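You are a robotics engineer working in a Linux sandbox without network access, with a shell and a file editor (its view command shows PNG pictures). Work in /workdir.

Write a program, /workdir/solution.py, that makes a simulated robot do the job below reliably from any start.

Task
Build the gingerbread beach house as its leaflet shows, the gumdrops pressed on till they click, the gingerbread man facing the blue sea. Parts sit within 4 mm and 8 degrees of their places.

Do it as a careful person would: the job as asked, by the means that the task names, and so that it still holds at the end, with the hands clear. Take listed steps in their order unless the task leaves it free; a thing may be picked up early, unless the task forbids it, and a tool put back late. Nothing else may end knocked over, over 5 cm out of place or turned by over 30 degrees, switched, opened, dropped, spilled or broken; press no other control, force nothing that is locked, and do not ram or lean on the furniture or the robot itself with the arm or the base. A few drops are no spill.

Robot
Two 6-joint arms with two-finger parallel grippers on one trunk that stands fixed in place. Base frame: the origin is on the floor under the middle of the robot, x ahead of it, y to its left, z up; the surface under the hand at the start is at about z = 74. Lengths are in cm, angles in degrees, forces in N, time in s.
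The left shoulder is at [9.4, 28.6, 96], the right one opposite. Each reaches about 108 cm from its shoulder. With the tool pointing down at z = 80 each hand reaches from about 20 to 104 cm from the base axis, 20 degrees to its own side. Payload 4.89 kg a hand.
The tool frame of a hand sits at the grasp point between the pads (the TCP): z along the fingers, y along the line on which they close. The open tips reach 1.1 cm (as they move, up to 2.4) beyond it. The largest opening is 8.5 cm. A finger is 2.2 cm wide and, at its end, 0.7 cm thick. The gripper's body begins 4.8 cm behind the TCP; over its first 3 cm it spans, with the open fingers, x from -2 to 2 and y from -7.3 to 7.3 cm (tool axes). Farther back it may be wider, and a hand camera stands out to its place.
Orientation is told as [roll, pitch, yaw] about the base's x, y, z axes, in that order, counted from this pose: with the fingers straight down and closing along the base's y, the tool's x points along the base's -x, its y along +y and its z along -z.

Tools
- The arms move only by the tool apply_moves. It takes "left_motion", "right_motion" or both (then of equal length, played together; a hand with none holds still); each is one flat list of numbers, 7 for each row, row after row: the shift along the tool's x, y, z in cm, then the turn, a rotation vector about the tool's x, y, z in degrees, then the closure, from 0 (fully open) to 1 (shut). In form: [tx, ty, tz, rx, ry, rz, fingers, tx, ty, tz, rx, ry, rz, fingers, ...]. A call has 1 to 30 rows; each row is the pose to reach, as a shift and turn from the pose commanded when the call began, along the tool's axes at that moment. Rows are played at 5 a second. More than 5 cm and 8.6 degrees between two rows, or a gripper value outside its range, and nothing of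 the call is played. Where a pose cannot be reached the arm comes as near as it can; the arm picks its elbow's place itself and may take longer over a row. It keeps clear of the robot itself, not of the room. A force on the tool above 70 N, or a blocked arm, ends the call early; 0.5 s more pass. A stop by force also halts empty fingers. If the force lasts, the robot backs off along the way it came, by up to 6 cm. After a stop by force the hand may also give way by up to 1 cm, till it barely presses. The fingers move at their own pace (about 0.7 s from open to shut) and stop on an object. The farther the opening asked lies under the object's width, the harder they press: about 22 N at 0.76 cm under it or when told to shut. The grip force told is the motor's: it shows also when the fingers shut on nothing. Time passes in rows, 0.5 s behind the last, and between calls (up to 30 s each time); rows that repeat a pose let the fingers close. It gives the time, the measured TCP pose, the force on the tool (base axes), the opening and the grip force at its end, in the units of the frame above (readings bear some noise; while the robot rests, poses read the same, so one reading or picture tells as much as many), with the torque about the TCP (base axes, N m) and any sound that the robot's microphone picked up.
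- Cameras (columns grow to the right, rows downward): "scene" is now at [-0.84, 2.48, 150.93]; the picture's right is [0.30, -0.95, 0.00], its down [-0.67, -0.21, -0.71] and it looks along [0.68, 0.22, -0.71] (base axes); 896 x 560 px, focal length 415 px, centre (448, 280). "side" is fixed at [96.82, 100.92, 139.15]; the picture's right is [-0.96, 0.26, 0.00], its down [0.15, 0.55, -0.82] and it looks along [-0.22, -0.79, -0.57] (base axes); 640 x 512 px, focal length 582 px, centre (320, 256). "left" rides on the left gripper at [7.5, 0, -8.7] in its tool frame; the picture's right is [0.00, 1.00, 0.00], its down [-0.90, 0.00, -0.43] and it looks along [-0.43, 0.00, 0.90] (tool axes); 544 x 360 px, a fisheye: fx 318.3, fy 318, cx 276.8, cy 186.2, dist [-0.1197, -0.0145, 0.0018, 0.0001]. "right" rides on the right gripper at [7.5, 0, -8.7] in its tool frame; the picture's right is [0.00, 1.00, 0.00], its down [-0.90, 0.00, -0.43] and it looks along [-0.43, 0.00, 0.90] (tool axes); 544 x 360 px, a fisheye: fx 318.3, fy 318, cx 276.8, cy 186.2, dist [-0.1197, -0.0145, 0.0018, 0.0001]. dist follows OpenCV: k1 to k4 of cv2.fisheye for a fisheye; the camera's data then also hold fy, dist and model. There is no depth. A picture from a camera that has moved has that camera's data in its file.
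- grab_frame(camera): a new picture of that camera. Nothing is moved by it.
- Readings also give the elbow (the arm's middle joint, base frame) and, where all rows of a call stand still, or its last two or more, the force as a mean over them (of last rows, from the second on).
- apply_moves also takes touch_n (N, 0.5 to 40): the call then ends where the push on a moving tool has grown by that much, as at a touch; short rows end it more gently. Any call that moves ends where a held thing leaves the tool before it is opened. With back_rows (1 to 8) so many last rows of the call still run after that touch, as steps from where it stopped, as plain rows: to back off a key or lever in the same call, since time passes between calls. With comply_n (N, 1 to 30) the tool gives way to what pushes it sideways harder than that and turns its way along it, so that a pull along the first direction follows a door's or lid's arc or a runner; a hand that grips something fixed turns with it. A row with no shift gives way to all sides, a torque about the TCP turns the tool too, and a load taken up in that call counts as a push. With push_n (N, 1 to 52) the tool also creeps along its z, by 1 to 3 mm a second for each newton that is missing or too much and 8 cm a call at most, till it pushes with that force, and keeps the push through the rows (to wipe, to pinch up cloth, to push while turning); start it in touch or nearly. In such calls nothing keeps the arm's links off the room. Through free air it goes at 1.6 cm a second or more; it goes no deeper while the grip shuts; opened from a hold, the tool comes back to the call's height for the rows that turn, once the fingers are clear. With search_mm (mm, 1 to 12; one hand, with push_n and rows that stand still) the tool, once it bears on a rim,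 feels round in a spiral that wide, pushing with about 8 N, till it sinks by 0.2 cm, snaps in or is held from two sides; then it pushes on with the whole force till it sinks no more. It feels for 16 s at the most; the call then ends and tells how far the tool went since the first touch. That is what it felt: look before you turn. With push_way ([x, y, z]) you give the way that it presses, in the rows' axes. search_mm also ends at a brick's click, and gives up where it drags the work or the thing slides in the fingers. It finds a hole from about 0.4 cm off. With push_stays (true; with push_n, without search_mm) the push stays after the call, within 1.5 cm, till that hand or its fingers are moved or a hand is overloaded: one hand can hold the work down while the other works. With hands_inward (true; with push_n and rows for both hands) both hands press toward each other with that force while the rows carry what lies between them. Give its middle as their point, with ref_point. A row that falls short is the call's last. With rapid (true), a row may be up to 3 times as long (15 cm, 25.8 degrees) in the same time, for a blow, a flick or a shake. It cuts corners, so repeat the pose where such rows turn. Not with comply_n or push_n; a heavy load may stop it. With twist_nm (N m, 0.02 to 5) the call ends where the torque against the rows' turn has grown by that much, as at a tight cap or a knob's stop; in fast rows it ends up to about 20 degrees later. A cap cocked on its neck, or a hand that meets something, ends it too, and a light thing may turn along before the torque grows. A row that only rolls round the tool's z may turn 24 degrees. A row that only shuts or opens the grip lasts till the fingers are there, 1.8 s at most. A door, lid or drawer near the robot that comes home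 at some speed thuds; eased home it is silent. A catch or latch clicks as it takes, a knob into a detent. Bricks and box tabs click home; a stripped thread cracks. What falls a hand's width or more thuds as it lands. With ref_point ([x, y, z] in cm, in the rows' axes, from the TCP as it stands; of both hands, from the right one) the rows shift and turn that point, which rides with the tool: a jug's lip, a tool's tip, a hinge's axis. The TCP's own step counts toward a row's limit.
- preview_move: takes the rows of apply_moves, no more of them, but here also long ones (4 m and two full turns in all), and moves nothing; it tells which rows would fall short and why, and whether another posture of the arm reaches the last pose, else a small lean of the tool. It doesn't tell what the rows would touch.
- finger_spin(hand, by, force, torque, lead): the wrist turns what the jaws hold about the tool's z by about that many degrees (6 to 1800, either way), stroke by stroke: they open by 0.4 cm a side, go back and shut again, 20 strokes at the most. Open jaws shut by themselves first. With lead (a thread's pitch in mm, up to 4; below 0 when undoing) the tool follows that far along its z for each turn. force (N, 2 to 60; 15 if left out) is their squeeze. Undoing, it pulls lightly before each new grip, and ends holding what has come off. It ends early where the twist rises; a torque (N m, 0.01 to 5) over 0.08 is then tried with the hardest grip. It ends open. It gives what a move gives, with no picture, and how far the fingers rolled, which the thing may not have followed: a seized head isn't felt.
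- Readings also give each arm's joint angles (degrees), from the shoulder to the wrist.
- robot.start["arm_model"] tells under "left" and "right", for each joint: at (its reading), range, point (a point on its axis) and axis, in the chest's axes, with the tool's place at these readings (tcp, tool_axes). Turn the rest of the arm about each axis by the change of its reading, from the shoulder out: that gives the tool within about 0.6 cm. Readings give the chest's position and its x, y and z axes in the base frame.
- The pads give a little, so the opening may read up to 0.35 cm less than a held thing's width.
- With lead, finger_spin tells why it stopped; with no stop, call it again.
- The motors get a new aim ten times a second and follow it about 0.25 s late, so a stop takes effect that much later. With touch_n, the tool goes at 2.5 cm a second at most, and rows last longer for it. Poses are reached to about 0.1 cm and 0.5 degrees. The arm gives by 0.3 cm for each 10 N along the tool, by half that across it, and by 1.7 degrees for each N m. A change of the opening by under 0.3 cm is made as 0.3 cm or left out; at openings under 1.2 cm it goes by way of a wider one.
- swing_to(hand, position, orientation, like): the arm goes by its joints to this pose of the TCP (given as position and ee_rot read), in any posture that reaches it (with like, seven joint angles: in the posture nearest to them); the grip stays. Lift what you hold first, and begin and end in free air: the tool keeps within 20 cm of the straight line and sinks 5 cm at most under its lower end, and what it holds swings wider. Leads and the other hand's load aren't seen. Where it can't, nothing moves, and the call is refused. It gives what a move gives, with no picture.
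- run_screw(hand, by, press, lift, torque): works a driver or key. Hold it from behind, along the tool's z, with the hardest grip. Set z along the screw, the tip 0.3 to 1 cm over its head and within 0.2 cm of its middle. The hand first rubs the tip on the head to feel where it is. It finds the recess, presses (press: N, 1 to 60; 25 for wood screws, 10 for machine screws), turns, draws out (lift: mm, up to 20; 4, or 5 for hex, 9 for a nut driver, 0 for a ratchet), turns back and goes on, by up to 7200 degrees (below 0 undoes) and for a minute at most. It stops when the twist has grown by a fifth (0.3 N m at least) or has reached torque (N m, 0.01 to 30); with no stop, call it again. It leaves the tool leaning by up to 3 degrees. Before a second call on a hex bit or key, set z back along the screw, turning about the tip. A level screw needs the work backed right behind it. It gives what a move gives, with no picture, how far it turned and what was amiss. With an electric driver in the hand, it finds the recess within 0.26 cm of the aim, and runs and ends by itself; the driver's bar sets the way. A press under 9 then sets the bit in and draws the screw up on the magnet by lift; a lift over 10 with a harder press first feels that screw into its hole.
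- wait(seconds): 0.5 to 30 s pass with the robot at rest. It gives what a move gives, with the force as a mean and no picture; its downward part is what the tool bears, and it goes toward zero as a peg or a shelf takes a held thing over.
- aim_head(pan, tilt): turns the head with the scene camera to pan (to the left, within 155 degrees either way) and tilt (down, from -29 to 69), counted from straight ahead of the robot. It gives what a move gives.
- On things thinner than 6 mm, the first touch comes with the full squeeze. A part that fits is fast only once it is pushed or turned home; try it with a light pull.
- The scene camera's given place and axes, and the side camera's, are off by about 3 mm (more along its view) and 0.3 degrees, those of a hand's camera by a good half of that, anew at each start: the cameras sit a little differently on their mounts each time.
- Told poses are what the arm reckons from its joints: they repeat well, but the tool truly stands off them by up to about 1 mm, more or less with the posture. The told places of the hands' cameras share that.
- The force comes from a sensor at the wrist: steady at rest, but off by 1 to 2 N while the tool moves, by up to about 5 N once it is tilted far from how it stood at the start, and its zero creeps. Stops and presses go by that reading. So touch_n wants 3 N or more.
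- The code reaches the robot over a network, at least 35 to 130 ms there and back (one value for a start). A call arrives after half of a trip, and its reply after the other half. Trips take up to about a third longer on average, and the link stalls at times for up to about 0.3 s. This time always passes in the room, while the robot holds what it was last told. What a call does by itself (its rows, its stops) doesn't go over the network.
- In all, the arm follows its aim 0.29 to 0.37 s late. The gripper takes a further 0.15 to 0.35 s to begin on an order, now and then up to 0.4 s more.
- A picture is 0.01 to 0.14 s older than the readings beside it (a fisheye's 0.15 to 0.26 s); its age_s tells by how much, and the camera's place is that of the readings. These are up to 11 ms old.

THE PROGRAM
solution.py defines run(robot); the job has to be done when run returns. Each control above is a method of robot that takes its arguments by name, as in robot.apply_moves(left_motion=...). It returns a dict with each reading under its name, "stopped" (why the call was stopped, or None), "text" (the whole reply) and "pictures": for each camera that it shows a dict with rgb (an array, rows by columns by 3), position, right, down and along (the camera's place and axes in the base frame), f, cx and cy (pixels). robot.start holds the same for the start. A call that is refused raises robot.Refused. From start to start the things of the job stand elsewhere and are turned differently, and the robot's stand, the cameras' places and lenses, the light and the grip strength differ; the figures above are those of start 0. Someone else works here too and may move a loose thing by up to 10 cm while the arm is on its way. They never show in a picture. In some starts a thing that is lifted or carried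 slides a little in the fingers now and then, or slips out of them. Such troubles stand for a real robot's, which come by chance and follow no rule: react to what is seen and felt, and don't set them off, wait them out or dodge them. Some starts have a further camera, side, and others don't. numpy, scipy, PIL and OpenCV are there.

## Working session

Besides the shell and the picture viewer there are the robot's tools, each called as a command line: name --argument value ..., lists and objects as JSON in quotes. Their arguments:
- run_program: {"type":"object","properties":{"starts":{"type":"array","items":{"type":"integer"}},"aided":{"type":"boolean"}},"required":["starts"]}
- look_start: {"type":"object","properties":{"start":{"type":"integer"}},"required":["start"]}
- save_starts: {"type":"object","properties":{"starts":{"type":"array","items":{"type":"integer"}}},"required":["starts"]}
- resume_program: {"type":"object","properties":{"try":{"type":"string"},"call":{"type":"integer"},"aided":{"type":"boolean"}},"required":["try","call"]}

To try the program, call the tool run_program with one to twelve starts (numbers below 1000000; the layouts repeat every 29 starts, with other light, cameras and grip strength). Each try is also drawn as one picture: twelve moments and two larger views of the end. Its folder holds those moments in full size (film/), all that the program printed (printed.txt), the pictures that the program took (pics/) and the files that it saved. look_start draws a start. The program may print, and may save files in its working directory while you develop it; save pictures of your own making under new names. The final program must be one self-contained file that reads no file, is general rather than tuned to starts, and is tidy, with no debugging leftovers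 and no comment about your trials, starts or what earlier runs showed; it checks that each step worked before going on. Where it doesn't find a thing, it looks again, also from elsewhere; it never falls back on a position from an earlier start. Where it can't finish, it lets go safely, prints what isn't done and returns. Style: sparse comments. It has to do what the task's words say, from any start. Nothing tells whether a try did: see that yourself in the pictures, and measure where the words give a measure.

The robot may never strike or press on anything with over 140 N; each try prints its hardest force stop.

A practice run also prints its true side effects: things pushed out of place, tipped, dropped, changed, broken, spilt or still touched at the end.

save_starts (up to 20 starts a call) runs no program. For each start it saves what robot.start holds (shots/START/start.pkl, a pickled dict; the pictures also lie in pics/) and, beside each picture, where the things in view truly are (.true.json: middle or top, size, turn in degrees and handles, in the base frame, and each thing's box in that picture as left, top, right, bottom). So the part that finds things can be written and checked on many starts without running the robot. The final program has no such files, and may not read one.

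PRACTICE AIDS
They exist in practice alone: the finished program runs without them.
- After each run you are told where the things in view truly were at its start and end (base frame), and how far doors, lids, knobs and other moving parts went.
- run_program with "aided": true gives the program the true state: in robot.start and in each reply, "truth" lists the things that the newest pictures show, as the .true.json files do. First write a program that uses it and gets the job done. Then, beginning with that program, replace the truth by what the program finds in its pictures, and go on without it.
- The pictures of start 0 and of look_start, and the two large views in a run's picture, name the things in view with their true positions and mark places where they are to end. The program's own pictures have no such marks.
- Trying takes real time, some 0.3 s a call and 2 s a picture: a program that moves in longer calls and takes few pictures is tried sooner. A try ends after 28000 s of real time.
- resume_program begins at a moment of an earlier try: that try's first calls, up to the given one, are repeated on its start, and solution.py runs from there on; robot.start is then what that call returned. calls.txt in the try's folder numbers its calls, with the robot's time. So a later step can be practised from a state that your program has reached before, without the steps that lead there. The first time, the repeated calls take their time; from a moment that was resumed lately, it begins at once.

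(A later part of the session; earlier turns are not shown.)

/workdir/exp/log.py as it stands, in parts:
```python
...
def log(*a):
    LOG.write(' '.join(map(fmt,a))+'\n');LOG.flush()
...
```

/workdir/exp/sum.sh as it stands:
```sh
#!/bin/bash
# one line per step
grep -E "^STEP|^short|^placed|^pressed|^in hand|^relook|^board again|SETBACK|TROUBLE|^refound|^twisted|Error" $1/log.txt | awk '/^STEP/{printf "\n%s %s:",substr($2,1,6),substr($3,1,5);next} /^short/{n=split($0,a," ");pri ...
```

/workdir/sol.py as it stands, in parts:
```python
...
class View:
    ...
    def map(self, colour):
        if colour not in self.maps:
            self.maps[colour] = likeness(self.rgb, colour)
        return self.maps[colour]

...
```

run_program --starts '[186,182,187,190,189,191,192,193]' --aided true

```text
start 186: the program ran to its end; ended at 897 s after 514 calls; force stops 0; side effects: none; picture: runs/020_start186/film.png
truly, at the start (base frame, cm): candy stilt middle [59.9, 22.8, 77.9], turned -135.0 degrees; candy stilt middle [56.5, 19.4, 77.9], turned -135.0 degrees; candy stilt middle [53.1, 16.1, 77.9], turned -135.0 degrees; candy stilt middle [49.7, 12.7, 77.9], turned -135.0 degrees; gingerbread deck middle [110.1, 36.6, 76.0], turned 44.0 degrees; gingerbread gable middle [100.5, 44.5, 79.8], turned -135.0 degrees; gingerbread wall middle [94.0, 51.0, 77.6], turned -135.0 degrees; gingerbread roof middle [76.0, 45.3, 75.8], turned -45.0 degrees; gingerbread gable middle [97.2, 47.7, 79.8], turned -135.0 degrees; gingerbread wall middle [90.7, 54.2, 77.6], turned -135.0 degrees; gingerbread roof middle [75.4, 33.8, 75.8], turned -135.0 degrees; ridge candy middle [87.1, 45.5, 76.2], turned -135.0 degrees; palm trunk middle [61.3, 3.0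, 81.6], turned -135.0 degrees; palm top middle [71.1, 3.7, 75.6], turned -70.0 degrees; cookie surfboard middle [62.6, 15.9, 78.6], turned -135.0 degrees; gingerbread man middle [56.4, 9.8, 78.3], turned -135.0 degrees
truly, at the end (base frame, cm): candy stilt middle [83.3, 21.5, 78.3], turned -121.0 degrees; candy stilt middle [91.4, 29.6, 78.3], turned -136.0 degrees; candy stilt middle [89.7, 15.1, 78.3], turned -135.0 degrees; candy stilt middle [97.7, 23.2, 78.3], turned -120.0 degrees; gingerbread deck middle [90.5, 22.3, 80.8], turned 45.0 degrees; gingerbread gable middle [88.5, 24.3, 84.2], turned -135.0 degrees; gingerbread wall middle [88.3, 20.0, 83.1], turned 135.0 degrees; gingerbread roof middle [92.6, 24.6, 88.0], turned -134.0 degrees; gingerbread gable middle [92.5, 20.4, 84.2], turned -135.0 degrees; gingerbread wall middle [92.9, 24.5, 83.1], turned 135.0 degrees; gingerbread roof middle [88.3, 20.1, 88.0], turned -134.0 degrees; ridge candy middle [90.6, 22.3, 89.5], turned -134.0 degrees; palm trunk middle [83.5, 11.6, 82.0], turned -120.0 degrees; palm top middle [83.4, 11.7, 88.2], turned -45.0 degrees; cookie surfboard middle [79.0, 20.3, 79.0], turned -135.0 degrees; gingerbread man middle [78.0, 16.0, 78.6], turned -135.0 degrees
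Trying again: the green gumdrop is not where it was.
Trying again: the surfboard does not sit in its place.
The beach house is built.

start 182: the program ran to its end; ended at 864 s after 488 calls; force stops 0; side effects: none; picture: runs/020_start182/film.png
truly, at the start (base frame, cm): candy stilt middle [59.9, 22.8, 77.9], turned -135.0 degrees; candy stilt middle [56.5, 19.4, 77.9], turned -135.0 degrees; candy stilt middle [53.1, 16.1, 77.9], turned -135.0 degrees; candy stilt middle [49.7, 12.7, 77.9], turned -135.0 degrees; gingerbread deck middle [108.3, 34.5, 76.0], turned 74.0 degrees; gingerbread gable middle [100.5, 44.5, 79.8], turned -135.0 degrees; gingerbread wall middle [94.0, 51.0, 77.6], turned -135.0 degrees; gingerbread roof middle [81.9, 40.3, 75.8], turned -135.0 degrees; gingerbread gable middle [97.2, 47.7, 79.8], turned -135.0 degrees; gingerbread wall middle [90.7, 54.2, 77.6], turned -135.0 degrees; gingerbread roof middle [73.2, 30.1, 75.8], turned 122.0 degrees; ridge candy middle [87.1, 45.5, 76.2], turned -135.0 degrees; palm trunk middle [61.3, 3.0, 81.6], turned -135.0 degrees; palm top middle [66.8, -0.8, 75.6], turned 7.0 degrees; cookie surfboard middle [62.6, 15.9, 78.6], turned -135.0 degrees; gingerbread man middle [56.4, 9.8, 78.3], turned -135.0 degrees
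truly, at the end (base frame, cm): candy stilt middle [83.3, 21.5, 78.3], turned -124.0 degrees; candy stilt middle [91.4, 29.5, 78.3], turned -135.0 degrees; candy stilt middle [89.7, 15.1, 78.3], turned -134.0 degrees; candy stilt middle [97.8, 23.2, 78.3], turned -123.0 degrees; gingerbread deck middle [90.5, 22.3, 80.8], turned 45.0 degrees; gingerbread gable middle [88.5, 24.2, 84.2], turned -135.0 degrees; gingerbread wall middle [88.3, 20.1, 83.1], turned 135.0 degrees; gingerbread roof middle [92.6, 24.5, 88.0], turned -135.0 degrees; gingerbread gable middle [92.5, 20.2, 84.2], turned -135.0 degrees; gingerbread wall middle [92.8, 24.6, 83.1], turned 135.0 degrees; gingerbread roof middle [88.2, 20.1, 88.0], turned -135.0 degrees; ridge candy middle [90.5, 22.2, 89.5], turned -135.0 degrees; palm trunk middle [83.5, 11.6, 82.0], turned -120.0 degrees; palm top middle [83.5, 11.7, 88.2], turned 14.0 degrees; cookie surfboard middle [79.0, 20.4, 79.0], turned -136.0 degrees; gingerbread man middle [77.9, 16.0, 78.6], turned -135.0 degrees
Trying again: the green gumdrop is not where it was.
Trying again: the red gumdrop left the fingers.
The beach house is built.

start 187: the program ran to its end; ended at 819 s after 454 calls; force stops 0; side effects: none; picture: runs/020_start187/film.png
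truly, at the start (base frame, cm): candy stilt middle [59.9, 22.8, 77.9], turned -135.0 degrees; candy stilt middle [56.5, 19.4, 77.9], turned -135.0 degrees; candy stilt middle [53.1, 16.1, 77.9], turned -135.0 degrees; candy stilt middle [49.7, 12.7, 77.9], turned -135.0 degrees; gingerbread deck middle [107.7, 31.9, 76.0], turned -125.0 degrees; gingerbread gable middle [100.5, 44.5, 79.8], turned -135.0 degrees; gingerbread wall middle [94.0, 51.0, 77.6], turned -135.0 degrees; gingerbread roof middle [79.1, 42.6, 75.8], turned -132.0 degrees; gingerbread gable middle [97.2, 47.7, 79.8], turned -135.0 degrees; gingerbread wall middle [90.7, 54.2, 77.6], turned -135.0 degrees; gingerbread roof middle [75.4, 33.8, 75.8], turned -135.0 degrees; ridge candy middle [87.1, 45.5, 76.2], turned -135.0 degrees; palm trunk middle [61.3, 3.0, 81.6], turned -135.0 degrees; palm top middle [73.0, 2.6, 75.6], turned -89.0 degrees; cookie surfboard middle [62.6, 15.9, 78.6], turned -135.0 degrees; gingerbread man middle [56.4, 9.8, 78.3], turned -135.0 degrees
truly, at the end (base frame, cm): candy stilt middle [83.3, 21.4, 78.3], turned -120.0 degrees; candy stilt middle [91.3, 29.5, 78.3], turned -136.0 degrees; candy stilt middle [89.7, 15.1, 78.3], turned -137.0 degrees; candy stilt middle [97.8, 23.2, 78.3], turned -120.0 degrees; gingerbread deck middle [90.5, 22.3, 80.8], turned -135.0 degrees; gingerbread gable middle [88.5, 24.2, 84.2], turned -134.0 degrees; gingerbread wall middle [88.3, 20.0, 83.1], turned 136.0 degrees; gingerbread roof middle [92.7, 24.4, 88.0], turned -134.0 degrees; gingerbread gable middle [92.5, 20.3, 84.2], turned -134.0 degrees; gingerbread wall middle [92.8, 24.5, 83.1], turned 136.0 degrees; gingerbread roof middle [88.3, 20.1, 88.0], turned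 -134.0 degrees; ridge candy middle [90.5, 22.3, 89.5], turned -134.0 degrees; palm trunk middle [83.4, 11.6, 82.0], turned -120.0 degrees; palm top middle [83.4, 11.6, 88.2], turned -104.0 degrees; cookie surfboard middle [78.9, 20.4, 79.1], turned -135.0 degrees; gingerbread man middle [77.9, 15.9, 78.6], turned -135.0 degrees
The beach house is built.

start 190: the program ran to its end; ended at 549 s after 324 calls; force stops 0; side effects: gb drop on the floor; picture: runs/020_start190/film.png
truly, at the start (base frame, cm): candy stilt middle [59.9, 22.8, 77.9], turned -135.0 degrees; candy stilt middle [56.5, 19.4, 77.9], turned -135.0 degrees; candy stilt middle [53.1, 16.1, 77.9], turned -135.0 degrees; candy stilt middle [49.7, 12.7, 77.9], turned -135.0 degrees; gingerbread deck middle [106.2, 35.1, 76.0], turned -172.0 degrees; gingerbread gable middle [100.5, 44.5, 79.8], turned -135.0 degrees; gingerbread wall middle [94.0, 51.0, 77.6], turned -135.0 degrees; gingerbread roof middle [81.9, 40.3, 75.8], turned -135.0 degrees; gingerbread gable middle [97.2, 47.7, 79.8], turned -135.0 degrees; gingerbread wall middle [90.7, 54.2, 77.6], turned -135.0 degrees; gingerbread roof middle [75.4, 33.8, 75.8], turned -135.0 degrees; ridge candy middle [87.1, 45.5, 76.2], turned -135.0 degrees; palm trunk middle [61.3, 3.0, 81.6], turned -135.0 degrees; palm top middle [78.3, 3.2, 75.6], turned -160.0 degrees; cookie surfboard middle [62.6, 15.9, 78.6], turned -135.0 degrees; gingerbread man middle [56.4, 9.8, 78.3], turned -135.0 degrees
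truly, at the end (base frame, cm): candy stilt middle [83.3, 21.5, 78.3], turned -121.0 degrees; candy stilt middle [91.4, 29.5, 78.3], turned -136.0 degrees; candy stilt middle [89.7, 15.1, 78.3], turned -136.0 degrees; candy stilt middle [97.7, 23.1, 78.3], turned -123.0 degrees; gingerbread deck middle [90.5, 22.3, 80.8], turned -135.0 degrees; gingerbread gable middle [100.5, 44.5, 79.8], turned -135.0 degrees; gingerbread wall middle [94.0, 51.0, 77.6], turned -135.0 degrees; gingerbread roof middle [81.9, 40.3, 75.8], turned -135.0 degrees; gingerbread gable middle [97.2, 47.7, 79.8], turned -135.0 degrees; gingerbread wall middle [90.7, 54.2, 77.6], turned -135.0 degrees; gingerbread roof middle [75.4, 33.8, 75.8], turned -135.0 degrees; ridge candy middle [87.1, 45.5, 76.2], turned -135.0 degrees; palm trunk middle [61.3, 3.0, 81.6], turned -135.0 degrees; palm top middle [78.3, 3.2, 75.6], turned -160.0 degrees; cookie surfboard middle [62.6, 15.9, 78.6], turned -135.0 degrees; gingerbread man middle [56.4, 9.8, 78.3], turned -135.0 degrees
Trying again: the fingers missed the red gumdrop.
Trying again: the fingers missed the red gumdrop.
Trying again: the red gumdrop left the fingers.
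Stopped: the red gumdrop is nowhere to be seen.
Not done: red gumdrop, gable, gable, wall, wall, roof, roof, ridge, palm trunk, palm top, gingerbread man, surfboard.

start 189: the program ran to its end; ended at 834 s after 468 calls; force stops 0; side effects: none; picture: runs/020_start189/film.png
truly, at the start (base frame, cm): candy stilt middle [59.9, 22.8, 77.9], turned -135.0 degrees; candy stilt middle [56.5, 19.4, 77.9], turned -135.0 degrees; candy stilt middle [53.1, 16.1, 77.9], turned -135.0 degrees; candy stilt middle [49.7, 12.7, 77.9], turned -135.0 degrees; gingerbread deck middle [106.3, 36.5, 76.0], turned -135.0 degrees; gingerbread gable middle [100.5, 44.5, 79.8], turned -135.0 degrees; gingerbread wall middle [94.0, 51.0, 77.6], turned -135.0 degrees; gingerbread roof middle [79.7, 42.8, 75.8], turned -61.0 degrees; gingerbread gable middle [97.2, 47.7, 79.8], turned -135.0 degrees; gingerbread wall middle [90.7, 54.2, 77.6], turned -135.0 degrees; gingerbread roof middle [67.6, 33.7, 75.8], turned 132.0 degrees; ridge candy middle [87.1, 45.5, 76.2], turned -135.0 degrees; palm trunk middle [61.3, 3.0, 81.6], turned -135.0 degrees; palm top middle [69.2, -0.1, 75.6], turned 104.0 degrees; cookie surfboard middle [62.6, 15.9, 78.6], turned -135.0 degrees; gingerbread man middle [56.4, 9.8, 78.3], turned -135.0 degrees
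truly, at the end (base frame, cm): candy stilt middle [83.3, 21.5, 78.3], turned -121.0 degrees; candy stilt middle [91.3, 29.6, 78.3], turned -135.0 degrees; candy stilt middle [89.7, 15.1, 78.3], turned -135.0 degrees; candy stilt middle [97.7, 23.2, 78.3], turned -119.0 degrees; gingerbread deck middle [90.5, 22.2, 80.8], turned -135.0 degrees; gingerbread gable middle [88.5, 24.2, 84.2], turned -135.0 degrees; gingerbread wall middle [88.3, 20.0, 83.1], turned 135.0 degrees; gingerbread roof middle [92.7, 24.5, 88.0], turned -135.0 degrees; gingerbread gable middle [92.5, 20.2, 84.2], turned -135.0 degrees; gingerbread wall middle [92.9, 24.5, 83.1], turned 135.0 degrees; gingerbread roof middle [88.3, 20.1, 88.0], turned -135.0 degrees; ridge candy middle [90.4, 22.3, 89.5], turned -135.0 degrees; palm trunk middle [83.5, 11.6, 82.0], turned -120.0 degrees; palm top middle [83.5, 11.6, 88.2], turned 135.0 degrees; cookie surfboard middle [78.9, 20.4, 79.0], turned -135.0 degrees; gingerbread man middle [77.9, 16.0, 78.6], turned -135.0 degrees
The beach house is built.

start 191: the program ran to its end; ended at 922 s after 511 calls; force stops 0; side effects: none; picture: runs/020_start191/film.png
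truly, at the start (base frame, cm): candy stilt middle [59.9, 22.8, 77.9], turned -135.0 degrees; candy stilt middle [56.5, 19.4, 77.9], turned -135.0 degrees; candy stilt middle [53.1, 16.1, 77.9], turned -135.0 degrees; candy stilt middle [49.7, 12.7, 77.9], turned -135.0 degrees; gingerbread deck middle [106.3, 36.5, 76.0], turned -135.0 degrees; gingerbread gable middle [100.5, 44.5, 79.8], turned -135.0 degrees; gingerbread wall middle [94.0, 51.0, 77.6], turned -135.0 degrees; gingerbread roof middle [81.9, 40.3, 75.8], turned -135.0 degrees; gingerbread gable middle [97.2, 47.7, 79.8], turned -135.0 degrees; gingerbread wall middle [90.7, 54.2, 77.6], turned -135.0 degrees; gingerbread roof middle [72.9, 34.6, 75.8], turned 31.0 degrees; ridge candy middle [87.1, 45.5, 76.2], turned -135.0 degrees; palm trunk middle [61.3, 3.0, 81.6], turned -135.0 degrees; palm top middle [70.8, 8.4, 75.6], turned 171.0 degrees; cookie surfboard middle [62.6, 15.9, 78.6], turned -135.0 degrees; gingerbread man middle [56.4, 9.8, 78.3], turned -135.0 degrees
truly, at the end (base frame, cm): candy stilt middle [83.3, 21.5, 78.3], turned -121.0 degrees; candy stilt middle [91.4, 29.6, 78.3], turned -134.0 degrees; candy stilt middle [89.7, 15.1, 78.3], turned -134.0 degrees; candy stilt middle [97.8, 23.2, 78.3], turned -121.0 degrees; gingerbread deck middle [90.5, 22.3, 80.8], turned -135.0 degrees; gingerbread gable middle [88.5, 24.3, 84.2], turned -135.0 degrees; gingerbread wall middle [88.3, 20.1, 83.1], turned 135.0 degrees; gingerbread roof middle [88.2, 20.3, 88.0], turned -134.0 degrees; gingerbread gable middle [92.6, 20.3, 84.3], turned -136.0 degrees; gingerbread wall middle [92.8, 24.6, 83.1], turned 135.0 degrees; gingerbread roof middle [92.7, 24.6, 88.0], turned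 45.0 degrees; ridge candy middle [90.5, 22.3, 89.5], turned -134.0 degrees; palm trunk middle [83.4, 11.7, 82.0], turned -119.0 degrees; palm top middle [83.4, 11.7, 88.2], turned -164.0 degrees; cookie surfboard middle [62.5, 16.0, 78.6], turned -135.0 degrees; gingerbread man middle [78.0, 16.0, 78.6], turned -135.0 degrees
Trying again: the surfboard did not go into its place.
Stopped: there is no place to put the surfboard down.
Not done: surfboard.

start 192: the program ran to its end; ended at 833 s after 483 calls; force stops 0; side effects: none; picture: runs/020_start192/film.png
truly, at the start (base frame, cm): candy stilt middle [59.9, 22.8, 77.9], turned -135.0 degrees; candy stilt middle [56.5, 19.4, 77.9], turned -135.0 degrees; candy stilt middle [53.1, 16.1, 77.9], turned -135.0 degrees; candy stilt middle [49.7, 12.7, 77.9], turned -135.0 degrees; gingerbread deck middle [106.3, 36.5, 76.0], turned -135.0 degrees; gingerbread gable middle [100.5, 44.5, 79.8], turned -135.0 degrees; gingerbread wall middle [94.0, 51.0, 77.6], turned -135.0 degrees; gingerbread roof middle [78.7, 44.6, 75.8], turned -120.0 degrees; gingerbread gable middle [97.2, 47.7, 79.8], turned -135.0 degrees; gingerbread wall middle [90.7, 54.2, 77.6], turned -135.0 degrees; gingerbread roof middle [70.5, 37.1, 75.8], turned -49.0 degrees; ridge candy middle [87.1, 45.5, 76.2], turned -135.0 degrees; palm trunk middle [61.3, 3.0, 81.6], turned -135.0 degrees; palm top middle [66.8, 6.2, 75.6], turned -70.0 degrees; cookie surfboard middle [62.6, 15.9, 78.6], turned -135.0 degrees; gingerbread man middle [56.4, 9.8, 78.3], turned -135.0 degrees
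truly, at the end (base frame, cm): candy stilt middle [83.3, 21.4, 78.3], turned -121.0 degrees; candy stilt middle [91.4, 29.5, 78.3], turned -134.0 degrees; candy stilt middle [89.7, 15.1, 78.3], turned -135.0 degrees; candy stilt middle [97.8, 23.2, 78.3], turned -123.0 degrees; gingerbread deck middle [90.5, 22.3, 80.8], turned -135.0 degrees; gingerbread gable middle [88.4, 24.3, 84.2], turned -134.0 degrees; gingerbread wall middle [88.3, 20.0, 83.1], turned 135.0 degrees; gingerbread roof middle [92.5, 24.6, 88.0], turned -135.0 degrees; gingerbread gable middle [92.4, 20.3, 84.3], turned -134.0 degrees; gingerbread wall middle [92.7, 24.7, 83.1], turned 135.0 degrees; gingerbread roof middle [88.1, 19.8, 88.2], turned 45.0 degrees; ridge candy middle [90.4, 22.0, 89.4], turned -135.0 degrees; palm trunk middle [83.5, 11.6, 82.0], turned -120.0 degrees; palm top middle [83.5, 11.5, 88.2], turned -45.0 degrees; cookie surfboard middle [79.2, 20.1, 79.0], turned -135.0 degrees; gingerbread man middle [77.9, 15.9, 78.6], turned -135.0 degrees
Trying again: the fingers did not get round the green gumdrop.
The beach house is built.

start 193: the program ran to its end; ended at 793 s after 464 calls; force stops 0; side effects: none; picture: runs/020_start193/film.png
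truly, at the start (base frame, cm): candy stilt middle [59.9, 22.8, 77.9], turned -135.0 degrees; candy stilt middle [56.5, 19.4, 77.9], turned -135.0 degrees; candy stilt middle [53.1, 16.1, 77.9], turned -135.0 degrees; candy stilt middle [49.7, 12.7, 77.9], turned -135.0 degrees; gingerbread deck middle [108.8, 38.3, 76.0], turned -56.0 degrees; gingerbread gable middle [100.5, 44.5, 79.8], turned -135.0 degrees; gingerbread wall middle [94.0, 51.0, 77.6], turned -135.0 degrees; gingerbread roof middle [82.0, 41.5, 75.8], turned -37.0 degrees; gingerbread gable middle [97.2, 47.7, 79.8], turned -135.0 degrees; gingerbread wall middle [90.7, 54.2, 77.6], turned -135.0 degrees; gingerbread roof middle [75.4, 33.8, 75.8], turned -135.0 degrees; ridge candy middle [87.1, 45.5, 76.2], turned -135.0 degrees; palm trunk middle [61.3, 3.0, 81.6], turned -135.0 degrees; palm top middle [65.5, 27.6, 75.6], turned 95.0 degrees; cookie surfboard middle [62.6, 15.9, 78.6], turned -135.0 degrees; gingerbread man middle [56.4, 9.8, 78.3], turned -135.0 degrees
truly, at the end (base frame, cm): candy stilt middle [83.3, 21.4, 78.3], turned -120.0 degrees; candy stilt middle [91.4, 29.5, 78.3], turned -134.0 degrees; candy stilt middle [89.7, 15.1, 78.3], turned -136.0 degrees; candy stilt middle [97.8, 23.1, 78.3], turned -121.0 degrees; gingerbread deck middle [90.5, 22.3, 80.8], turned -135.0 degrees; gingerbread gable middle [88.6, 24.2, 84.2], turned -135.0 degrees; gingerbread wall middle [88.4, 19.9, 83.1], turned 135.0 degrees; gingerbread roof middle [88.3, 20.0, 88.0], turned 45.0 degrees; gingerbread gable middle [92.6, 20.2, 84.2], turned -135.0 degrees; gingerbread wall middle [92.8, 24.4, 83.1], turned 135.0 degrees; gingerbread roof middle [92.8, 24.4, 88.0], turned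 -135.0 degrees; ridge candy middle [90.5, 22.2, 89.5], turned -135.0 degrees; palm trunk middle [83.4, 11.6, 82.0], turned -117.0 degrees; palm top middle [83.4, 11.6, 88.2], turned 75.0 degrees; cookie surfboard middle [79.0, 20.4, 79.1], turned -135.0 degrees; gingerbread man middle [77.9, 16.0, 78.6], turned -135.0 degrees
The beach house is built.
```

```bash
cd /workdir && grep -h "STEP.*gum\|found.*gum" runs/020_start190/log.txt | cut -c1-120 | tail -11; awk '/^STEP red gum/{p++} p>=2' runs/020_start190/log.txt | grep -E "relook|at grasp|SETB|held| 3  " | cut -c1-140 | head -16; echo 182; awk '/^STEP red gum/{p++} p==2' runs/020_start182/log.txt | grep -E "STEP|relook|at grasp|SETB|held| 3  |refound" | cut -c1-140; echo 191; awk '/^STEP surf/{p++} p>=1' runs/020_start191/log.txt | grep -v "END\|pic" | cut -c1-140 | sed -n '1p;8,19p'
```

```text
found red gumdrop 0.86 [24.82,-18.02,74.88] -103.23 89.48
found green gumdrop 0.86 [6.31,-5.58,74.96] -135.06 0.0
found green gumdrop 0.85 [33.87,0.97,74.55] -125.33 37.64
STEP green gumdrop 0.47 [6.31,-5.58,74.96] [-0.06,-14.0,0.0] [-0.52,-14.0,0.0] 0.0
STEP red gumdrop 0.19 [-3.61,-16.53,74.99] [14.97,-8.0,0.0] [-0.52,-8.0,0.0] 0.0
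STEP green gumdrop 4.21 [33.87,0.97,74.55] [-123.59,-2.09,24.28] [-15.52,-32.0,0.0] 0.0
STEP red gumdrop 7.15 [24.82,-18.02,74.88] [-13.79,-32.52,0.0] [106.76,58.0,0.0] 0.0
refound red gumdrop 0.91 [25.06,-18.04,74.89] 58.55 86.54
STEP red gumdrop 7.91 [24.92,-17.23,74.94] [-34.91,-35.46,0.0] [134.48,58.0,0.0] 0.0
refound red gumdrop 0.89 [24.94,-17.57,74.85] 56.44 84.57
STEP red gumdrop 9.0 [24.86,-16.75,74.93] [141.03,37.43,0.0] [-15.49,-58.0,0.0] 0.0
relook 0.89 0.89 0.86 [-0.02,-0.02,0.05] [-0.27,-0.73,0.5]
  #227 t403/715 3  [26.59,-20.89,78.07] F [0.4,-1.5,-0.3] w 3.0 0.0   
at grasp [0.01,0.04,-0.06]
  #229 t406/718 3  [26.13,-20.05,76.84] F [0.0,-1.8,1.2] w 1.32 0.8   
SETBACK the fingers missed the red gumdrop
  #230 t408/720 3  [26.13,-20.05,76.84] F [0.0,-1.1,0.5] w 2.52 0.1   
relook 0.89 0.89 0.91 [-0.07,0.0,0.0] [-0.16,-0.28,-0.14]
  #246 t436/751 3  [25.59,-20.75,77.9] F [0.8,-1.0,-0.4] w 3.0 0.0   
at grasp [0.01,0.01,-0.08]
  #248 t440/754 3  [25.42,-19.76,76.76] F [0.8,-1.1,0.9] w 1.37 1.9   
SETBACK the fingers missed the red gumdrop
  #249 t441/756 3  [25.43,-19.77,76.76] F [0.9,-1.1,0.8] w 2.52 0.0   
relook 0.88 0.86 0.89 [-0.03,0.01,0.01] [0.31,0.36,-0.3]
  #265 t468/784 3  [25.32,-20.29,77.94] F [0.0,-1.1,0.1] w 2.95 0.1   
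at grasp [-0.04,-0.04,0.0]
  #267 t472/787 3  [25.07,-19.33,76.63] F [0.1,-1.1,-0.3] w 1.56 9.7   
182
STEP red gumdrop 6.53 [26.46,-2.53,74.9] [-44.96,-14.0,0.0] [0.14,-14.0,0.0] 1.5
relook 0.96 1.0 0.85 [-0.03,-0.03,0.0] [0.0,0.0,0.0]
  #237 t444/722 3  [26.56,-2.91,79.86] F [0.3,0.3,0.6] w 3.0 0.1   
at grasp [-0.05,0.01,-0.08]
  #239 t448/726 3  [26.47,-2.34,77.86] F [0.3,0.6,0.5] w 1.68 15.0   
  #240 t449/729 4  [26.47,-3.18,81.58] F [0.3,0.1,-0.2] w 1.32 0.1 stopped in row 4 (left hand): the held thing left the tool; the commanded
SETBACK the red gumdrop left the fingers
  #241 t451/731 3  [26.48,-3.23,81.55] F [0.2,-0.2,-0.1] w 2.55 0.2   
refound red gumdrop 0.88 [26.48,-2.88,75.75] 179.63 3.31
191
STEP surfboard 2.3 [18.67,-5.94,75.02] [45.72,8.0,0.0] [45.0,7.96,0.0] 0.0
  #425 t748/1162 3  [18.53,-5.86,82.2] F [0.0,0.3,0.6] w 0.52 29.1   
  #426 t750/1165 6  [18.1,-5.87,87.48] F [0.0,0.4,0.1] w 0.52 28.4   held [-0.47,0.0,4.96] y-180 t0
  #427 t752/1168 7  [3.25,2.45,88.42] F [0.2,0.5,0.2] w 0.52 28.8   held [-0.47,-0.03,5.0] y-180 t0
board again 0.5 [0.0,-0.01,0.0]
  #429 t755/1171 7 t6 [3.83,2.51,84.98] F [0.5,-0.2,0.7] w 0.52 27.9   held [-0.49,0.04,4.96] y-180 t0
  #430 t756/1174 4 t4 [3.77,2.4,84.07] F [-0.2,0.5,0.7] w 0.52 28.4   held [-0.5,0.0,4.95] y-180 t0
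  #431 t758/1178 11 t4 [3.79,2.45,84.03] F [-0.3,-0.3,1.3] w 0.52 29.0 TOUCH4  held [-0.43,-0.04,4.92] y-180 t0
short (0, 0) 1.45 [-0.02,0.0]
  #432 t761/1186 10 p6c1.5 [3.76,2.53,84.01] F [-1.2,0.2,5.6] w 0.52 29.0   held [-0.43,0.02,5.0] y-180 t1
short pushed 1.43 [0.06,-0.04]
  #433 t762/1192 5 t4 [3.75,2.33,84.03] F [0.3,-1.8,5.8] w 0.52 28.0   held [-0.5,-0.08,5.01] y-180 t1
  #434 t764/1197 7 t4 [3.74,2.5,84.0] F [-0.1,0.0,3.2] w 0.52 28.3 TOUCH5  held [-0.47,0.03,4.88] y-180 t0
```

```bash
cd /workdir && cat > exp/ends.py <<'E'
import sys,re,glob,numpy as np
NOM={'stilt':[(a,b,78.3) for a in(-5.7,5.7) for b in(-4.5,4.5)],'deck':[(0,0,80.8)],'gable':[(0,2.8,84.25),(0,-2.8,84.25)],'wall':[(3.2,0,83.15),(-3.2,0,83.15)],'roof':[(3.13,0,88.0),(-3.13,0,88.0)],'candy':[(0,0,89.5)],'trunk':[(-12.6*-1,2.6,82)],'top':[(12.6,2.6,88.25)],'surfboard':[(9.6,-6.8,79.05)],'man':[(13.4,-4.4,78.65)]}
for r in sys.argv[1:]:
    out=[];n=0;rows=[]
    for l in open(r+'/log.txt'):
        m=re.match(r'END (.*) (\[.*\]) (\S+) (\S+)',l)
        if m: rows.append((m[1].split()[-1],np.array(eval(m[2])),float(m[3]),float(m[4])))
    sh=np.array([-4.95,-4.95,0])*(int(r.split('start')[1])%29==6)
    for k,p,y,t in rows:
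        d=min((p-sh-q for q in NOM[k]),key=np.linalg.norm);n+=1
        sym={'top':60,'man':360,'stilt':1,'trunk':1}.get(k,180);y0={'wall':135,'top':135,'man':-135}.get(k,45);dy=(y-y0+sym/2)%sym-sym/2
        dt=0 if k=='candy' else t-35*(k=='roof')
        if np.linalg.norm(d)>.19 or abs(dy)>3.5 or abs(dt)>2.5: out.append(f"{k}{np.round(d,2).tolist()}y{dy:.0f}t{dt:.0f}".replace(' ',''))
    print(r[5:],n,' '.join(out[:7]))
E
python3 exp/ends.py runs/015_start1{48,50,51,55,56} runs/016_start1{94,75,83,88} runs/020_start1{86,82,87,89,91,92,93}; exp/sum.sh runs/020_start192 | grep -E "^roof|^ridge|^surf" | cut -c1-250; grep "^review" runs/020_start192/log.txt;  exp/sum.sh runs/020_start186 | grep -E "^surf" | cut -c1-250; grep "^placed" runs/020_start186/log.txt | tail -3
```

```text
015_start148 16 wall[0.09,0.16,-0.05]y0t0 surfboard[-0.02,-0.33,-0.05]y0t5
015_start150 16 
015_start151 16 
015_start155 16 top[-0.05,0.03,-0.05]y4t0
015_start156 16 wall[0.12,0.16,-0.05]y-1t0 surfboard[0.05,0.31,-0.05]y0t5
016_start194 16 
016_start175 16 
016_start183 16 wall[0.02,0.23,-0.05]y1t0
016_start188 16 top[0.09,0.03,-0.05]y-6t0
020_start186 16 
020_start182 16 
020_start187 16 
020_start189 16 
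020_start191 16 roof[-0.05,-0.2,0.0]y1t0 surfboard[14.69,-8.53,-0.45]y0t0
020_start192 16 roof[0.12,-0.2,0.0]y0t0 roof[0.37,0.08,0.2]y0t7 candy[0.32,0.16,-0.1]y0t0 surfboard[-0.02,0.38,-0.05]y0t5
020_start193 16 wall[0.02,0.23,-0.05]y0t0 wall[0.12,0.16,-0.05]y0t0
roof 1.41: R0.84/0.84/0.66 H0.87[-0.04,-0.02,0.13][0.1,0.06,-0.36] P0.66[0.04,-0.13,0.2]
roof 1.21: R0.87/0.92/0.6 H0.93[-0.1,0.0,0.17][-0.01,-0.79,0.08] P0.86[-0.01,-0.05,0.07]
ridge 0.65: R0.83/0.84/0.66 P0.81[0.38,0.05,-0.06]
surfbo 1.25: R0.84/0.84/0.74 s0.02 P0.76[0.02,0.36,-0.04]
review roof 0.74 0.66 [0.36,0.71]
review roof 0.67 0.86 [0.38,2.81]
review palm top 0.62 0.72 [0.15,0.45]
review surfboard 0.64 0.76 [0.12,1.17]
review palm trunk 0.85 0.79 [0.04,0.27]
review gingerbread man 0.57 0.78 [0.11,1.44]
review ridge 0.62 0.81 [0.05,0.23]
surfbo 1.86: R0.87/0.89/0.74 s0.05 P0.46[-0.02,-0.71,-0.27] P0.66[-0.08,-0.65,-0.16] | SETBACK the surfboard does not sit in its place
surfbo 1.95: R0.84/0.83/0.66 s-0.11 P0.89[-0.08,0.1,-0.04]
placed 0.46 [-0.02,-0.71,-0.27] [1.8,-0.32,-0.27] 0.19
placed 0.66 [-0.08,-0.65,-0.16] [8.19,-0.49,0.44] 0.24
placed 0.89 [-0.08,0.1,-0.04] [0.54,-0.16,-0.66] 0.73
```

```bash
cd /workdir && awk '/^STEP ridge/{p=1} /^STEP palm trunk/{p=0} p' runs/020_start192/log.txt | cut -c1-150 | sed -n '1p;9,30p'; n=$(awk '/^STEP ridge/{p=1} /^STEP palm trunk/{p=0} p' runs/020_start192/log.txt | grep -o "pic left [0-9]*" | awk '{print $3}' | tail -3 | tr '\n' ' '); python3 - $n <<'E'
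import sys,common as cm,cv2,numpy as np
ns=list(map(int,sys.argv[1:]));import glob
last=len(glob.glob('runs/020_start192/pics/*.png'))
I=[cv2.resize(cm.pic('runs/020_start192',n)['rgb'][40:330,100:460],None,fx=1.7,fy=1.7) for n in ns+[last-2]]
cv2.imwrite('v/a.png',np.vstack([np.hstack(I[:2]),np.hstack(I[2:])])[...,::-1])
E
```

```text
STEP ridge 0.65 [-19.56,-9.44,76.08] [-45.0,-8.0,0.0] [-44.91,-8.0,0.0] 0.0
at grasp [-0.01,-0.03,0.02]
  #384 t678/1067 3  [-19.6,-9.69,78.19] F [-2.1,-1.5,0.3] w 0.9 26.7   
  #385 t679/1070 4  [-19.66,-10.2,82.16] F [-1.1,-0.8,-0.9] w 0.9 26.8   held [0.05,0.07,2.07] y-90 t0
  #386 t682/1073 10  [-5.69,8.67,96.57] F [-1.3,-0.9,-0.2] w 0.9 26.5   held [0.05,-0.03,2.08] y-90 t0
  #387 pic left 108
  #388 t684/1077 8 t6 [-5.61,9.19,93.03] F [-0.7,-1.0,0.0] w 0.9 26.5   held [0.07,-0.03,2.04] y-90 t0
  #389 t686/1078 4 t4 [-5.73,9.14,92.1] F [-1.3,-0.5,-0.1] w 0.9 27.1   held [0.01,0.0,2.02] y-90 t0
  #390 t687/1082 3 t4 [-5.7,9.23,91.87] F [-0.3,0.0,1.5] w 0.9 27.2   held [0.05,-0.02,2.08] y-90 t1
  #391 t689/1090 3  [-5.71,9.23,91.9] F [0.0,0.2,1.3] w 2.07 0.0   
  #392 t691/1095 6  [-5.62,8.72,95.68] F [-1.2,-0.7,-0.2] w 2.11 0.0   
  #393 pic left 109
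  #394 t693/1098 5  [-13.69,8.65,97.59] F [-1.3,-0.6,0.3] w 2.11 0.1   
  #395 pic left 110
placed 0.81 [0.38,0.05,-0.06] [0.28,-0.08,0.19] 0.15
Traceback (most recent call last):
  File "<stdin>", line 4, in <module>
  File "/workdir/common.py", line 59, in pic
    f=picfile(run,n);p={k:(np.array(v) if isinstance(v,list) else v) for k,v in json.load(open(f[:-4]+'.json')).items()}
  File "/workdir/common.py", line 57, in picfile
    return f[n-1]
           ~^^^^^
IndexError: list index out of range
```

View /workdir/v/a.png

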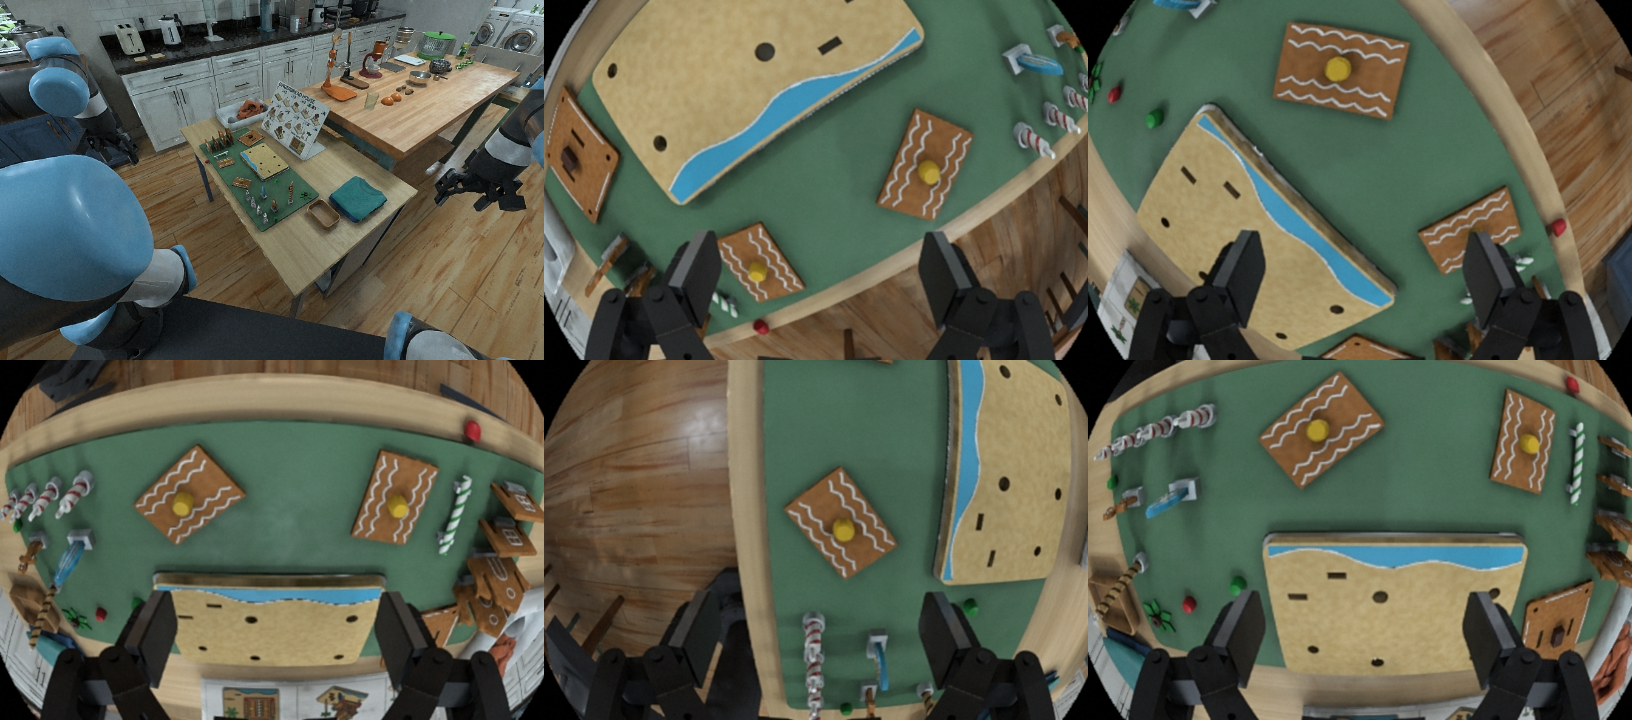

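```bash
cd /workdir && ls runs/020_start192/pics/*.png | wc -l; ls runs/020_start192/pics | tail -3; ls runs/020_start191/pics/*.png | wc -l; ls runs/020_start189/pics/*.png | wc -l; df -h /workdir | tail -1; du -sh runs; sed -n 52,60p common.py; grep -c "pic " runs/020_start192/log.txt
```

```text
141
525_left.png
530_scene.json
530_scene.png
128
135
/dev/vda        252G  3.5G   78G   5% /
1.9G	runs
def tile(ims,n):
    ims=list(ims);ims+=[np.zeros_like(ims[0])]*(-len(ims)%n)
    return np.vstack([np.hstack(ims[i:i+n]) for i in range(0,len(ims),n)])
def picfile(run,n):
    f=[x for x in sorted(glob.glob(f'{run}/pics/*.png'),key=lambda x:int(x.split('/')[-1].split('_')[0])) if not x.split('/')[-1].startswith('000_')]
    return f[n-1]
def pic(run,n):
    f=picfile(run,n);p={k:(np.array(v) if isinstance(v,list) else v) for k,v in json.load(open(f[:-4]+'.json')).items()}
    p['rgb']=cv2.imread(f)[...,::-1].copy();p['file']=f;return p
137
```

```bash
cd /workdir && python3 - <<'E'
import sys,common as cm,cv2,numpy as np
I=[cv2.resize(cm.pic('runs/020_start192',n)['rgb'][60:330,110:450],None,fx=1.5,fy=1.5) for n in (104,108,109,135)]
cv2.imwrite('v/a.png',np.vstack([np.hstack(I[:2]),np.hstack(I[2:])])[...,::-1])
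E
```

```text
(no output)
```

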